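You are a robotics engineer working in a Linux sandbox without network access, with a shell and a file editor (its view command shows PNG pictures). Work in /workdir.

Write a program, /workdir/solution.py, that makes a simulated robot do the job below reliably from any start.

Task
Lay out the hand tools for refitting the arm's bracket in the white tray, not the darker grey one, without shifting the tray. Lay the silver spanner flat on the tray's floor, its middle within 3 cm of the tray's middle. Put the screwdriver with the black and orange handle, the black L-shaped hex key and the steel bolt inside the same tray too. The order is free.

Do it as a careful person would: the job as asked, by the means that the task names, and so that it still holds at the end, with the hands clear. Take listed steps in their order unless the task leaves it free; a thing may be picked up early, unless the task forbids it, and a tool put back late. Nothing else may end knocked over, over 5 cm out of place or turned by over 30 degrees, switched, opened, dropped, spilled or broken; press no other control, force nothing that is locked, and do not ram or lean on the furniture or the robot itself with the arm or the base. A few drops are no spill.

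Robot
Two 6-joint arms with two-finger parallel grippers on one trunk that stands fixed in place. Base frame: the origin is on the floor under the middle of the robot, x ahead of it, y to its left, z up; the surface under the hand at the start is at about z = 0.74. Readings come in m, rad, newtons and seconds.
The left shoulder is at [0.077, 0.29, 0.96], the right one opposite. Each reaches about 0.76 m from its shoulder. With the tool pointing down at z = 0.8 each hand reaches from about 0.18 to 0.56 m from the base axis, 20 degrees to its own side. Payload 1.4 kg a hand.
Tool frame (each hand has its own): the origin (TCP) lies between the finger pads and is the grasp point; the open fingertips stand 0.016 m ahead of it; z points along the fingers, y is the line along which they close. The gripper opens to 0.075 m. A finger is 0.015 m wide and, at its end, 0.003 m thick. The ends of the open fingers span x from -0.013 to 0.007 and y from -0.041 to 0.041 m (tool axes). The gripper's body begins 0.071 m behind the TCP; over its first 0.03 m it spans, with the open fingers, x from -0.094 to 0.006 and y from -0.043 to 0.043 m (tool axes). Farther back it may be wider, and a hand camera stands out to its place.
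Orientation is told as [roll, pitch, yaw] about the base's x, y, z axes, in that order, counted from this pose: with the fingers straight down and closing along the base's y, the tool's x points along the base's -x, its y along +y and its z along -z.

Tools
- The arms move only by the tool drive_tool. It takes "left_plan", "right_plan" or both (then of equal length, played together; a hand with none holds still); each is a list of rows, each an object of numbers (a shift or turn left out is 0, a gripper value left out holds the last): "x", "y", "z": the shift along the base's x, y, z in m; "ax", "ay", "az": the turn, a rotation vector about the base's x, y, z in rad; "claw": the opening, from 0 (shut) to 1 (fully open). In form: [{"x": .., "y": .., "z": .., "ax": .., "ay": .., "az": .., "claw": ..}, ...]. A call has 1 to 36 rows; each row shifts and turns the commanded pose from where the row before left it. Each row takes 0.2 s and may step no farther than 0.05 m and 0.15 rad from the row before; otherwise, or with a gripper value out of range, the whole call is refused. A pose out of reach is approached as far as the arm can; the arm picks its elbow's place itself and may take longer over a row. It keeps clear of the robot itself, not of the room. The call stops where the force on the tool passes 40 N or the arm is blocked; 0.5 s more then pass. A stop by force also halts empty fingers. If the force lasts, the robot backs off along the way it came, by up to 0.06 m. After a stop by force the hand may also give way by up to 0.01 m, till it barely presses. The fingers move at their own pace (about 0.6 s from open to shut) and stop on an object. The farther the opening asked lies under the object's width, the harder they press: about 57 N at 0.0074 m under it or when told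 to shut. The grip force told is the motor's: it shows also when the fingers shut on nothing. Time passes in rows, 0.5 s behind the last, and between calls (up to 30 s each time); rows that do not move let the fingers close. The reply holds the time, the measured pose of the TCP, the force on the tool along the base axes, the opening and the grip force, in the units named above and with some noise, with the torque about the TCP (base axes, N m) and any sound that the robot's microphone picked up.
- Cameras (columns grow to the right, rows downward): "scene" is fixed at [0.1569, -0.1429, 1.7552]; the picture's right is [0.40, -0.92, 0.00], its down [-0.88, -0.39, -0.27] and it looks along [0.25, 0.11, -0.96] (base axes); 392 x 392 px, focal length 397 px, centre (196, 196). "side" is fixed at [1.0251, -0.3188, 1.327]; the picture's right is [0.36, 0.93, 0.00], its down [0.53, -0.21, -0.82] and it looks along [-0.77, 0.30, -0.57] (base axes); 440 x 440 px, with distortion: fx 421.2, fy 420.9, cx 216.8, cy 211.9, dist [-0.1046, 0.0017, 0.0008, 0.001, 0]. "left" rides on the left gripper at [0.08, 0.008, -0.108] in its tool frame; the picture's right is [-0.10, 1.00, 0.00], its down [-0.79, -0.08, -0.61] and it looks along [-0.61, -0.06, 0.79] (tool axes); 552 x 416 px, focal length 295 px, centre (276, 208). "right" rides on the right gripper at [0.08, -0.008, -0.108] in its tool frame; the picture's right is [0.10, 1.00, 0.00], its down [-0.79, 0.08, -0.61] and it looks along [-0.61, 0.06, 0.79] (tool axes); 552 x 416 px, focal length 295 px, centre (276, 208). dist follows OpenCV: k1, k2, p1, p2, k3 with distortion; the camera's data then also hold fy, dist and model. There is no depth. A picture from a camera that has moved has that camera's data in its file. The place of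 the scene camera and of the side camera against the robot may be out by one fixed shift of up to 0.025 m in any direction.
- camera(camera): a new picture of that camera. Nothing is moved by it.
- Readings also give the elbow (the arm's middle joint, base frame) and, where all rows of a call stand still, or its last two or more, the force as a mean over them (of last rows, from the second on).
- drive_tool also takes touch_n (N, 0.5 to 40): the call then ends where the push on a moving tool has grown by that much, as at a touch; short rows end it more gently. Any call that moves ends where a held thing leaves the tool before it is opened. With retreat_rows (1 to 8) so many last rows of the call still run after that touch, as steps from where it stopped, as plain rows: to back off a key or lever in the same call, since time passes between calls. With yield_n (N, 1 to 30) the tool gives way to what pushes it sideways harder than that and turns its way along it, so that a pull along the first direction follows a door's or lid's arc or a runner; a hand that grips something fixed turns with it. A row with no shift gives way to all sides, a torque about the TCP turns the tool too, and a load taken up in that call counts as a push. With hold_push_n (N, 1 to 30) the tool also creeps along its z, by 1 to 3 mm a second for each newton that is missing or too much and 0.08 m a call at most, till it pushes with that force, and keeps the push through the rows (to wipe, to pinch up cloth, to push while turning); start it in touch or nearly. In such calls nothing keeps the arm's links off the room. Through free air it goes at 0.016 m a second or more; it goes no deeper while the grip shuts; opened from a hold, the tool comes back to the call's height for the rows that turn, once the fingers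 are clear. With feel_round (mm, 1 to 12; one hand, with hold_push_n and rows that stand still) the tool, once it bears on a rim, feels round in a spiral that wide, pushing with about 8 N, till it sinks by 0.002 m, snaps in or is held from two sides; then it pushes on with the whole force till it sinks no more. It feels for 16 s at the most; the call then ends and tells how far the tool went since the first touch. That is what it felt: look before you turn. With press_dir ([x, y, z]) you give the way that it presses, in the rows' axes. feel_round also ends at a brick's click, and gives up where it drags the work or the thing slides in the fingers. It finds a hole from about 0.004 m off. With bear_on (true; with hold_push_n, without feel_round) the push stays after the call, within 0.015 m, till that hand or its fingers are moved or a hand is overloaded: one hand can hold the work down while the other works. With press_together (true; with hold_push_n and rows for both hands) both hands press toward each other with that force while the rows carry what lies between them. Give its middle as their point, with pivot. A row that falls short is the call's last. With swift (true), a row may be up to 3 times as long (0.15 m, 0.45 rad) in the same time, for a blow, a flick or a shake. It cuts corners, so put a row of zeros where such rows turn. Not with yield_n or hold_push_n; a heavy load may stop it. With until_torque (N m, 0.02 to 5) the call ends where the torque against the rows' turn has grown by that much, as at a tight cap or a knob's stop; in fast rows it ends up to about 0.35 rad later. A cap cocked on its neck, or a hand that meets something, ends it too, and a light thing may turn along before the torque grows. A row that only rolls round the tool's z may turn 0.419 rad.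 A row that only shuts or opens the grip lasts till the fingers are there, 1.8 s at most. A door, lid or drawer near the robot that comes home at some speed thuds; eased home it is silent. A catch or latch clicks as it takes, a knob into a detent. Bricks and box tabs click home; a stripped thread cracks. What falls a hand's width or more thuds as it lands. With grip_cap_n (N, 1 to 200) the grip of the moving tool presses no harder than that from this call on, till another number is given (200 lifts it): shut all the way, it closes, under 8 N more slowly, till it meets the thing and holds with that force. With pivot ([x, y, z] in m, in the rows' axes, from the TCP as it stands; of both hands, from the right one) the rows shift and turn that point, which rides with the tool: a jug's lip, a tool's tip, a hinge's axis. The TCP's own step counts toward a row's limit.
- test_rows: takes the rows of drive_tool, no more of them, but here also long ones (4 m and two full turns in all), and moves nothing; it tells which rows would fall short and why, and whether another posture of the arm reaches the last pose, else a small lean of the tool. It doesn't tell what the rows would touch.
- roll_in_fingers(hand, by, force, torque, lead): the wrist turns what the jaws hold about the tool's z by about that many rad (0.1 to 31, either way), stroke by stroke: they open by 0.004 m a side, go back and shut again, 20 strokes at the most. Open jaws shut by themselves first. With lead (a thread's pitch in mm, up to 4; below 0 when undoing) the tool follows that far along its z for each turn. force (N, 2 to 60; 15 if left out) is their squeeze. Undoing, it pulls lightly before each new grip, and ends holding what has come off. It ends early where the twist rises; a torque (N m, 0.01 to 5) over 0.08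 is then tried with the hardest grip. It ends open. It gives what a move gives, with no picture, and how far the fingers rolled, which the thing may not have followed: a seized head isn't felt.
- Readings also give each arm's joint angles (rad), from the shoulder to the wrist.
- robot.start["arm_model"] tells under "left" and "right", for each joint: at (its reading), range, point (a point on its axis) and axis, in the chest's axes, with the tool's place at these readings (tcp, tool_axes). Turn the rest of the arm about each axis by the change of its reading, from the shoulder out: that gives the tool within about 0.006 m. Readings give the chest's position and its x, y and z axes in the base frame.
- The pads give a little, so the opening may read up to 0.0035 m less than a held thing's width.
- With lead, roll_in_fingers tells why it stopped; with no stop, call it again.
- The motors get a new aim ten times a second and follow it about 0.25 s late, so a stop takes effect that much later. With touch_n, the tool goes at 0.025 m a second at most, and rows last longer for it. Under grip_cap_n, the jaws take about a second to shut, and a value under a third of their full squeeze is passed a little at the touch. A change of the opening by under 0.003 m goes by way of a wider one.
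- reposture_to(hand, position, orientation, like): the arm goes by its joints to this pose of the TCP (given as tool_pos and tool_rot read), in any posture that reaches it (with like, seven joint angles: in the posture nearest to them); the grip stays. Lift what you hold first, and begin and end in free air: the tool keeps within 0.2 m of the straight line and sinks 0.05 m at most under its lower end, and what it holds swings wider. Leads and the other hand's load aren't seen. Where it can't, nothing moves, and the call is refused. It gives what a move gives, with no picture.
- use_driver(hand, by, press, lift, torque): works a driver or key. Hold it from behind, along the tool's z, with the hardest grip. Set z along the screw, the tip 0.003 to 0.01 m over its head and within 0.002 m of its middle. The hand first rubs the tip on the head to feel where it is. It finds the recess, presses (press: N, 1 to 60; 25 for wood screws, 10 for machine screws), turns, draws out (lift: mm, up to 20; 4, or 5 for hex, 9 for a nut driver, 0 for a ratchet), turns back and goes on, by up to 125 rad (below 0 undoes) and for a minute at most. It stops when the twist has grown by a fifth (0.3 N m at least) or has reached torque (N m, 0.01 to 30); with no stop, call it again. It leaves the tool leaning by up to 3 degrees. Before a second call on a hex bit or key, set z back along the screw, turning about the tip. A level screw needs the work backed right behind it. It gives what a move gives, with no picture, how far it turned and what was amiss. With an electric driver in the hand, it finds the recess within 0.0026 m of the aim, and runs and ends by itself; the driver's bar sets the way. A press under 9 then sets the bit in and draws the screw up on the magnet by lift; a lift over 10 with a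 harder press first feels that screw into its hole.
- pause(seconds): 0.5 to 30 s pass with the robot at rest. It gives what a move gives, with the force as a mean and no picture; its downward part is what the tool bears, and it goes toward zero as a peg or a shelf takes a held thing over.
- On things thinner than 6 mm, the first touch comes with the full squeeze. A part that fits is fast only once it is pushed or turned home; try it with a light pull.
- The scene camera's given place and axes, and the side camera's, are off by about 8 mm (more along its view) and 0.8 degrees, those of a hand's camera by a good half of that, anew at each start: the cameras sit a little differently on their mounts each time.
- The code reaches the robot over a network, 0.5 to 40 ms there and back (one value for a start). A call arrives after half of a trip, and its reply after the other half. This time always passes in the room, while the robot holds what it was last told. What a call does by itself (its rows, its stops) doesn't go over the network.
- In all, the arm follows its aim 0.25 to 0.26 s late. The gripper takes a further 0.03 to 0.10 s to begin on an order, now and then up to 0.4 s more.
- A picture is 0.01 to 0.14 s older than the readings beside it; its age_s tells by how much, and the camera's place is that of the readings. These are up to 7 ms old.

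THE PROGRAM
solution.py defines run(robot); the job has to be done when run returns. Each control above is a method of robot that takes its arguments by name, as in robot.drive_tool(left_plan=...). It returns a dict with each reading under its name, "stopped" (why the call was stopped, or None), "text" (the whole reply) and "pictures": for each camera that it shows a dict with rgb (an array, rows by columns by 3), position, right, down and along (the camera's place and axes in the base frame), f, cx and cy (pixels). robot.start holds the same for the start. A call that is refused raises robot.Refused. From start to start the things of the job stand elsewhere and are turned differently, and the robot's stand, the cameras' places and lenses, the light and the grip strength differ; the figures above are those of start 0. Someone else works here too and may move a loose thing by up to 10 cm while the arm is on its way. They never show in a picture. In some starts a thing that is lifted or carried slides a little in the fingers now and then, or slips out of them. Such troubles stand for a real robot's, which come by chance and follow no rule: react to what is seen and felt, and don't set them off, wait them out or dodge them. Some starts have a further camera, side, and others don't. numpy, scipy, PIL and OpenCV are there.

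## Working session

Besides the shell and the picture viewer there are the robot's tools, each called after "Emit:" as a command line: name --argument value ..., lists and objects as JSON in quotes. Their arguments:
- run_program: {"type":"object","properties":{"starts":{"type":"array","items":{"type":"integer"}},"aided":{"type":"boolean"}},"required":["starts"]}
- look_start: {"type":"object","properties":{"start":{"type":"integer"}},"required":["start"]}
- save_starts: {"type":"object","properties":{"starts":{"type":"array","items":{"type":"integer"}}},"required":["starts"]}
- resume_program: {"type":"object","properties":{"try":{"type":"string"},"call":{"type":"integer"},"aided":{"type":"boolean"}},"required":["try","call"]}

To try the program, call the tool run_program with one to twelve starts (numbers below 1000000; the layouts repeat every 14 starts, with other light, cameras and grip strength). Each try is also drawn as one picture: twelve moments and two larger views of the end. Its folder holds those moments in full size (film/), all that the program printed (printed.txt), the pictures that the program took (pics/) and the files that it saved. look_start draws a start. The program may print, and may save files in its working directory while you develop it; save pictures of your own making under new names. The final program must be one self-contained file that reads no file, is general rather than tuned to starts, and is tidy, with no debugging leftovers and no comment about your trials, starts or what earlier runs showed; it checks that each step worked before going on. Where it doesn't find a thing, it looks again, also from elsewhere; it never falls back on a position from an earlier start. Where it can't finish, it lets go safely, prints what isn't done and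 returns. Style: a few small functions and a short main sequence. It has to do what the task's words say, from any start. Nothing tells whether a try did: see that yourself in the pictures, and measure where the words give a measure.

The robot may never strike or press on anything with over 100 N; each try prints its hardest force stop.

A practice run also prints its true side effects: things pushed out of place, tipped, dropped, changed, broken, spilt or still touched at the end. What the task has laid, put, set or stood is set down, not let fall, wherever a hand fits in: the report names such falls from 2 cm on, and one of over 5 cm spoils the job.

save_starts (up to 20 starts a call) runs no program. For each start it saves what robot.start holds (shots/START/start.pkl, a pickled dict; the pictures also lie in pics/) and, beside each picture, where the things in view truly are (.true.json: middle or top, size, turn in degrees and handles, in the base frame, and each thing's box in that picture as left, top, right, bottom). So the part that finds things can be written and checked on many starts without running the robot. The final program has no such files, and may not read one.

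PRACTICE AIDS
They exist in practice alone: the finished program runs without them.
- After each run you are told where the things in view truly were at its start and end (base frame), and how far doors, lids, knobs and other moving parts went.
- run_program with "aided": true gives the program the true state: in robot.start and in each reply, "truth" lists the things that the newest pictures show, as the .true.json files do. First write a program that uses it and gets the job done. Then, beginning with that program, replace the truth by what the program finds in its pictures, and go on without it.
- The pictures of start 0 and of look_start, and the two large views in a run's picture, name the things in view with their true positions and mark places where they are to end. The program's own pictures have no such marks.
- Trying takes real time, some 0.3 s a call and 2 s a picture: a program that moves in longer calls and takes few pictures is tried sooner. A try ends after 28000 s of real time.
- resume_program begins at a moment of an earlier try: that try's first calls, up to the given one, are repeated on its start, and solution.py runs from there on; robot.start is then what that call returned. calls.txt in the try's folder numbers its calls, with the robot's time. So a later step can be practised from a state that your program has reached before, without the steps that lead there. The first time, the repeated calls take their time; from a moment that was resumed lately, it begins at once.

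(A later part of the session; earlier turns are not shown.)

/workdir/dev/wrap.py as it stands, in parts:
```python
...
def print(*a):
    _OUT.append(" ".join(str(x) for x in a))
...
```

```bash
cd /workdir/dev && cat lg.py && cat cue2.py && cat ev2.py && cat ev.py && cat pl2.py && cat sm.py
```

```text
import sys,time,pickle; sys.path.insert(0,'/workdir'); sys.path.insert(0,'/workdir/dev')
from util import load,tile
from core import *
np.set_printoptions(precision=3,suppress=True,linewidth=200)
BY={t.name:t for t in TOOLS}
def loadrun(name):
    import glob
    return pickle.load(open(glob.glob(f'/workdir/runs/{name}*/log.pkl')[0],'rb'))
def mkarm(run,e):
    class Rb: start={e['cam']+'_opening':e['arm']['opening'],e['cam']+'_tool_pos':e['arm']['position']}
    a=Arm(Rb,e['cam']); a.mount_error,a.wrist_error=run['cal'][e['cam']]; return a
def mkview(run,e,area=WORK_AREA):
    if e['cam']=='scene': return TopView(e['pic'],area)
    return mkarm(run,e).view(e['pic'],area)
OFF={'spanner':(0,0),'screwdriver':(-0.047,0),'bolt':(0.003,0),'hex key':(0.007,-0.0153),'tray':(0,0)}
def truepose(t,name):
    m=-1 if name=='hex key' and t['tilt']>90 else 1
    p=np.array([*t['centre'][:2],np.radians(t['yaw']),m]); p[:2]=place_points(p,np.array([OFF[name]]))[0]; return p
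def refit_tool(v,t,e):
    a,p=climb(lambda q:v.score(FINE[t],q),e,(0.005,0.003,0.002,0.001,0.0005),0.05); return a+0.1,p
if __name__=='__main__':
    run=loadrun(sys.argv[1]); nc=int(sys.argv[2]); ims=[]
    for i in map(int,sys.argv[3:]):
        im=run['log'][i]['pic']['rgb'][...,::-1].copy(); cv2.putText(im,str(i),(5,20),0,.7,(0,0,255),2); ims.append(im)
    cv2.imwrite('/workdir/dev/m1.png',tile(ims,nc))
from lg import *
def truths(run,i):
    T={}
    for e in run['log'][:i+1]: T.update(e['truth'])
    return {m:truepose(T[m],m) for m in OFF if m in T}
def show(run,i,name,half=0.06,scale=3):
    e=run['log'][i]; tool=BY[name]; P=truths(run,i); tp=P[name]
    v=mkview(run,e,(tp[:2]-.28,tp[:2]+.28))
    w=v.without(e['tray'] if e['tray'] is not None else P['tray'],{BY[m]:p for m,p in e['poses'].items() if m!=name})
    ps=combine(tp[:2]+grid(steps(.018,.003),steps(.018,.003)),grid(tp[2]+steps(.1,.1),[tp[3]]))
    sc,p=climb(lambda q:w.score(FINE[tool],q),ps[w.score(FINE[tool],ps).argmax()],(0.002,0.001,0.0005),0.05)
    U,V=np.meshgrid(np.arange(-half,half,PIXEL/scale),np.arange(-half*.7,half*.7,PIXEL/scale))
    Q=(v.parallax(place_points(p,np.c_[U.ravel(),V.ravel()]),tool.height)-v.corner)/PIXEL
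    Q=np.float32(Q[:,::-1].reshape(*U.shape,2)); g=lambda m: cv2.remap(m,Q,None,cv2.INTER_LINEAR)
    rgb=g(v.rgb)[...,::-1].copy(); c=lambda x,n: np.dstack([np.uint8(127.5*(1+g(np.float32(x.cues[n]))))]*3)
    a,b=c(v,tool.parts[0][0]),c(w,tool.around)
    for cue,pts,h,_ in FINE[tool]:
        for q in pts[::2]: cv2.circle(b,(int((q[0]+half)/PIXEL*scale),int((q[1]+half*.7)/PIXEL*scale)),1,(0,0,255) if cue==tool.around else (0,200,0),-1)
    cv2.putText(rgb,f'{i} {sc:.2f} hid {w.hidden(FINE[tool],p):.2f} best {fit_tool(w,tool)[0]:.2f}',(3,15),0,.55,(255,0,0),2)
    return [rgb,a,b]
if __name__=='__main__':
    ims=[]
    for a in sys.argv[1:]:
        r,i,n=a.split(':'); ims+=show(loadrun(r),int(i),{'s':'spanner','d':'screwdriver','k':'hex key','b':'bolt'}[n],*((.06,3) if n in'bk' else(.12,1.5)))
    cv2.imwrite('/workdir/dev/m1.png',tile(ims,3))
# close looks: expected right (score?), tool moved (is it followed?), tool absent (is it refused?)
from ev import *
def job(name):
    run,cs=cases(name); res=[]; rng=np.random.default_rng(0)
    for i,T in cs[:45]:
        e=run['log'][i]; tcp=e['arm']['position']
        if tcp[2]>0.9: continue
        P={n:truepose(T[n],n) for n in OFF}
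        n=min(BY,key=lambda n:np.linalg.norm(P[n][:2]-tcp[:2]-(tcp-e['pic']['position'])[:2]*0.3)); t=BY[n]
        v=mkview(run,e,(P[n][:2]-.28,P[n][:2]+.28)); oth={BY[m]:P[m] for m in BY if m!=n}
        w=v.without(P['tray'],oth); s,p=fit_tool(w,t,P[n])
        a=rng.uniform(0,6.28); d=rng.uniform(.025,.06); ex=P[n]+(d*np.cos(a),d*np.sin(a),rng.normal()*.1,0)
        s2,p2=fit_tool(w,t,ex)
        err=lambda q:np.linalg.norm(wrap(q-P[n])*(1,1,.1,0))
        # a bolt or key expected where it is not
        others=[m for m in ('bolt','hex key') if np.linalg.norm(P[m][:2]-P[n][:2])>0.08]
        ab=[]
        for m in others:
            w2=v.without(P['tray'],{BY[k]:P[k] for k in BY if k!=n}); s3,p3=fit_tool(w2,BY[m],P[n]); ab.append((round(s3,2),m,n))
        res.append(dict(run=name,i=i,tool=n,low=tcp[2]<.83,s=s,e=err(p),s2=s2,e2=err(p2),hid=w.hidden(FINE[t],P[n]),hid2=w.hidden(FINE[t],ex),ab=ab))
    return res
if __name__=='__main__':
    cv2.setNumThreads(1)
    names=sorted(d.split('/')[-2] for a in sys.argv[1:] for d in glob.glob(f'/workdir/runs/{a}*/log.pkl'))
    with Pool(2) as p: R=sum(p.map(job,names,1),[])
    pickle.dump(R,open('ev2.pkl','wb'))
    for n in BY:
        for low in (0,1):
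            q=[r for r in R if r['tool']==n and r['low']==low]
            print(n,'hover' if low else 'above',len(q),'score',np.percentile([r['s'] for r in q],[0,10,50]).round(2),'err',np.percentile([r['e'] for r in q],[50,90,100]).round(3),
                  'moved: followed',sum(r['s2']>FAIR and r['e2']<.02 for r in q),'refused',sum(r['s2']<=FAIR for r in q),'WRONG',[(r['run'][4:],r['i'],round(r['s2'],2),round(r['e2'],3),round(r['hid2'],1)) for r in q if r['s2']>FAIR and r['e2']>=.02])
    print(sorted([a+(r['run'],r['i']) for r in R for a in r['ab']],reverse=True)[:12])
# offline perception test: true score/error and best false score per picture and tool
from lg import *
import glob, core
from multiprocessing import Pool
def cases(name):
    run=loadrun(name); T={}; out=[]; seen=set()
    for i,e in enumerate(run['log']):
        T.update(e['truth'])
        if e['cam']=='scene' or len(T)<5: continue
        key=(e['cam'],tuple(np.round(e['pic']['position']/0.02).astype(int)),tuple(tuple(np.round(np.array(T[n]['centre'])/0.02).astype(int)) for n in BY))
        if key in seen: continue
        seen.add(key); out.append((i,dict(T)))
    return run,out
def job(name):
    run,cs=cases(name); res=[]
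    for i,T in cs[:45]:
        e=run['log'][i]; close=e['arm']['position'][2]<0.9
        P={n:truepose(T[n],n) for n in OFF}
        tcp=e['arm']['position']; near=min(BY,key=lambda n:np.linalg.norm(P[n][:2]-tcp[:2]-(tcp-e['pic']['position'])[:2]*0.3))
        v=mkview(run,e,(P[near][:2]-.28,P[near][:2]+.28) if close else WORK_AREA)
        for n in ([near] if close else BY):
            t=BY[n]; names=list(BY)
            oth={BY[m]:P[m] for m in BY if m!=n and (close or names.index(m)<names.index(n) or tray_margin(P['tray'],P[m][:2],TRAY_HALF)>0)}
            w=v.without(P['tray'],oth)
            rs,p=refit_tool(w,t,P[n]); sc=w.score(FINE[t],p)
            cell=np.clip(v.cells(p,discs(t),t.height),0,np.array(v.seen.shape)-1)
            vis=v.seen[cell[:,0],cell[:,1]].mean()
            fs,fp=fit_tool(w,t)
            far=np.linalg.norm(fp[:2]-P[n][:2])>0.025
            gs,gp=(fs,fp) if far else fit_tool(w.without(P['tray'],{t:p}),t)
            # refit at a wrong place: 4 cm to the side, as after a push
            ws=max(refit_tool(w,t,P[n]+(0.05*np.cos(P[n][2]+k),0.05*np.sin(P[n][2]+k),0,0))[0] for k in(1.57,-1.57))
            what='-'
            if gp is not None:
                what=min(BY,key=lambda m:gap_to_tools(gp[None,:2],{BY[m]:P[m]})[0])
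                if gap_to_tools(gp[None,:2],{BY[what]:P[what]})[0]>0.012:
                    m=tray_margin(P['tray'],gp[:2],TRAY_HALF); what='wall' if -0.02<m<0.03 else 'floor' if m>0 else 'other'
            d=p-P[n]; c,s=np.cos(p[2]),np.sin(p[2])
            res.append(dict(run=name,i=i,tool=n,close=close,low=tcp[2]<0.82,intray=tray_margin(P['tray'],P[n][:2],TRAY_HALF)>0,vis=vis,true=sc,refit=rs,wrong=ws,along=d[0]*c+d[1]*s,lat=-d[0]*s+d[1]*c,best=fs,bestfar=far,
                 bestyaw=0 if fp is None else abs(wrap(fp[2]-P[n][2])),false=gs,fp=gp,what=what))
    return res
def report(R):
    for n in BY:
        for tag,f in(('far table',lambda r:not r['close'] and not r['intray'] and r['vis']>.9),('far tray',lambda r:not r['close'] and r['intray'] and r['vis']>.9),('close table',lambda r:r['close'] and not r['intray'] and r['vis']>.4),('close tray',lambda r:r['close'] and r['intray'] and r['vis']>.4)):
            q=[r for r in R if r['tool']==n and f(r)]
            if q: print('%-12s%-12s n%3d true'%(n,tag,len(q)),np.percentile([r['true'] for r in q],[0,10,50]).round(2),'refit',np.percentile([r['refit'] for r in q],[0,10]).round(2),'wrongplace',np.percentile([r['wrong'] for r in q],[90,100]).round(2),'err90',(1000*np.percentile([[abs(r['along']),abs(r['lat'])] for r in q],90,axis=0)).round(),'wrong best',sum(r['bestfar'] for r in q),'flipped',sum(not r['bestfar'] and r['bestyaw']>.5 for r in q))
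        for w in sorted({r['what'] for r in R if r['tool']==n and r['what']!=n}):
            q=sorted([r for r in R if r['tool']==n and r['what']==w],key=lambda r:-r['false'])
            if q[0]['false']>.5: print('      false on %-12s'%w,' '.join('%.2f(%s:%d)'%(r['false'],r['run'].replace('_start','s'),r['i']) for r in q[:4]),'n>.55:',sum(r['false']>.55 for r in q))
if __name__=='__main__':
    cv2.setNumThreads(1)
    names=sorted(d.split('/')[-2] for a in sys.argv[1:] for d in glob.glob(f'/workdir/runs/{a}*/log.pkl'))
    with Pool(2) as p: R=sum(p.map(job,names,1),[])
    pickle.dump(R,open('ev.pkl','wb')); report(R)
from pl import *
import core
from multiprocessing import Pool
def one(a):
    s,H=a; core.CARRY=H; P,th=layout(s)
    class Rb: start=load(s)
    job=Job(Rb); job.tray=P['tray']; job.poses={BY[n]:p for n,p in P.items() if n in BY}; out=[]
    for a in job.arms: a.wrist_error=np.radians([1,-3,1])
    for t in TOOLS:
        if t not in job.poses: out.append('?'); continue
        try:
            g,spot,g2=job.plan(t); job.poses[t]=spot; job.set_down.add(t)
            out.append('%s%+d/%d/%d/%d e%.1f'%(g.arm.name[0],g.offset*1000,round(np.degrees(g.tilt)),round(np.degrees(g.roll)),round(np.degrees(g2.roll)),effort(t,g2,spot[None],job.tray,job.others(t))[0]))
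        except Setback as e: out.append('FAIL')
    return ' '.join('%-20s'%o for o in out)
if __name__=='__main__':
    with Pool(2) as p:
        for H in map(float,sys.argv[1:]):
            print(H)
            for s,r in enumerate(p.map(one,[(s,H) for s in range(14)])): print(' ',s,r)
import sys,glob,re
for d in sorted(sum([glob.glob(f'/workdir/runs/{a}*/trace.txt') for a in sys.argv[1:]],[])):
    print('==',d.split('/')[-2])
    for l in open(d):
        l=l.rstrip()
        if l.startswith('   #') or l.startswith('      TRUE'): continue
        print(re.sub(r' +',' ',l)[:170])
```

View /workdir/start0/pics/000_scene.png

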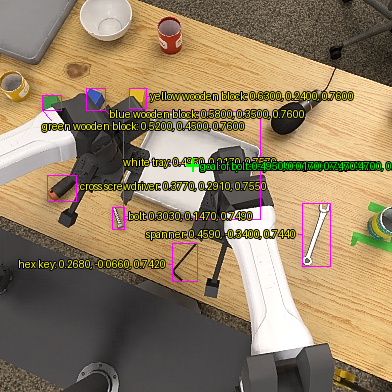

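```bash
cd /workdir/dev && cat > sp.py <<'EOF'
# spanner: perception errors at lookout/hover, touch height, and final error in the tray
import sys,glob,re,numpy as np
num=r'-?\d+\.?\d*(?:e-?\d+)?'
for d in sorted(sum([glob.glob(f'/workdir/runs/{a}*/trace.txt') for a in sys.argv[1:]],[])):
    T={};looks=[];cur=None;out=[];tray=None;land=False
    for l in open(d):
        f=lambda s:np.array([float(x) for x in re.findall(num,s)])
        if l.startswith('      TRUE'):
            n=re.match(r'\s+TRUE (.*?) \[',l).group(1); T[n]=f(l)
        elif l.startswith('tray'): tray=f(l)[1:]
        elif l.startswith('plan spanner'): looks=[];cur=l.split('[')[0].split()[2]+' t'+str(int(f(l)[1]));land=False
        elif l.startswith('plan'): cur=None
        elif cur and l.startswith('look spanner'):
            p=f(l)[1:];t=T['spanner'];u=np.array([np.cos(p[2]),np.sin(p[2])]);e=p[:2]-t[:2]
            if not land: looks.append('%+3.0f/%+3.0f'%(1000*e@u,1000*e@(-u[1],u[0])))
            else:
                g=t[:2]-T['tray'][:2]
                print('%-12s %-10s look,hover(al/lat) %s  left %+3.0f landed %+3.0f | final al/lat %+3.0f %+3.0f =%3.0f seen %3.0f  trayerr %s'%(d.split('/')[-2],cur,' '.join(looks),down*1000,landed*1000,1000*g@u,1000*g@(-u[1],u[0]),1000*np.linalg.norm(g),1000*np.linalg.norm(p[:2]-tray[:2]),((tray[:2]-T['tray'][:2])*1000).round()));cur=None
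        elif cur and l.startswith('down'): down=f(l)[0]
        elif cur and l.startswith('landed'): landed=f(l)[0];land=True
EOF
python3 sp.py 013 014 015; grep -h "left the\|leaves\|not in the fingers" ../runs/01[0-5]*/trace.txt | cut -c1-60 | head -5; for d in ../runs/01[0-5]*; do echo $(basename $d) $(grep -c "^Looking" $d/trace.txt 2>/dev/null) $(grep "^Looking" $d/trace.txt 2>/dev/null | cut -c16-70 | sort | uniq -c | tr '\n' ';' | tr -s ' '); done | cut -c1-260
```

```text
014_start0   right t0   look,hover(al/lat)  +1/ +2 -13/ +3  left  -7 landed  -1 | final al/lat  +9  +1 =  9 seen   5  trayerr [ 1. -5.]
014_start10  right t0   look,hover(al/lat)  -1/ -2  -1/ -3  left  -1 landed  +5 | final al/lat  -3  +5 =  5 seen   0  trayerr [-1. -3.]
014_start12  right t0   look,hover(al/lat)  -2/ -3 -22/ -3  left  -7 landed  +0 | final al/lat +24 +10 = 26 seen  11  trayerr [-1.  6.]
014_start2   right t0   look,hover(al/lat)  +0/ +0  +3/ +1  left  +2 landed  +8 | final al/lat  +2  -4 =  5 seen  16  trayerr [1. 0.]
014_start3   right t0   look,hover(al/lat)  +3/ +3  +4/ +4  left  +2 landed  +8 | final al/lat  -4  -3 =  4 seen   9  trayerr [0. 1.]
014_start4   right t0   look,hover(al/lat)  -4/ -2  -8/ -0  left  +1 landed  +6 | final al/lat +10  -2 = 10 seen  12  trayerr [-2. -3.]
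014_start5   right t0   look,hover(al/lat)  +1/ -0  +2/ +3  left  +0 landed  -2 | final al/lat  +0  -3 =  3 seen   2  trayerr [ 0. -4.]
014_start6   right t0   look,hover(al/lat)  -2/ +1  -2/ +3  left  -1 landed  +6 | final al/lat  -4  +5 =  6 seen   3  trayerr [ 0. -4.]
014_start8   right t0   look,hover(al/lat)  +0/ -0  +2/ -0  left  -0 landed  +1 | final al/lat  +2  -3 =  4 seen   7  trayerr [ 1. -5.]
015_start9   right t0   look,hover(al/lat)  +0/ -1  +2/ +0  left  +1 landed  +5 | final al/lat  -4  +1 =  4 seen   3  trayerr [-2.  1.]
   #175 t200.6 l 1 [0.0, 0.0, 0.0092] {}  -> [0.2537, 0.1547
bolt: the left arm was stopped: stopped in row 1 (left hand)
   #207 t237.2 l 1 [0.0, 0.0, 0.0076] {}  -> [0.2636, 0.1817
bolt: the left arm was stopped: stopped in row 1 (left hand)
   #237 t270.2 l 1 [0.0, 0.0, 0.0078] {}  -> [0.2632, 0.1977
010_start0 0
010_start1 0
010_start2 0
010_start3 0
011_start2
012_start10 0
012_start11 0
012_start12 0
012_start13 0
012_start5 0
012_start6 0
012_start7 0
012_start8 0
012_start9 0
013_start1 0
013_start10 0
013_start11 0
013_start13 0
013_start7 0
014_start0 2 1 the right arm was stopped: stopped in row 1 (right hand; 1 the spanner is not where it was expected.;
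014_start10 0
014_start12 6 2 no hand can bring the spanner to the tray.; 4 the spanner is not in the fingers.;
014_start2 19 2 the bolt is not in the fingers.; 1 the bolt is not where it was expected.; 16 the white tray is not to be seen.;
014_start3 1 1 the left arm was stopped: stopped in row 2 (left hand):;
014_start4 0
014_start5 0
014_start6 0
014_start8 0
014_start9
015_start9 7 1 the bolt is not where it was expected.; 1 the hex key does not stay in one place.; 1 the left arm was stopped: stopped in row 1 (left hand):; 1 the left arm was stopped: stopped in row 14 (left hand); 2 the right arm was stopped: stopped in row 
```

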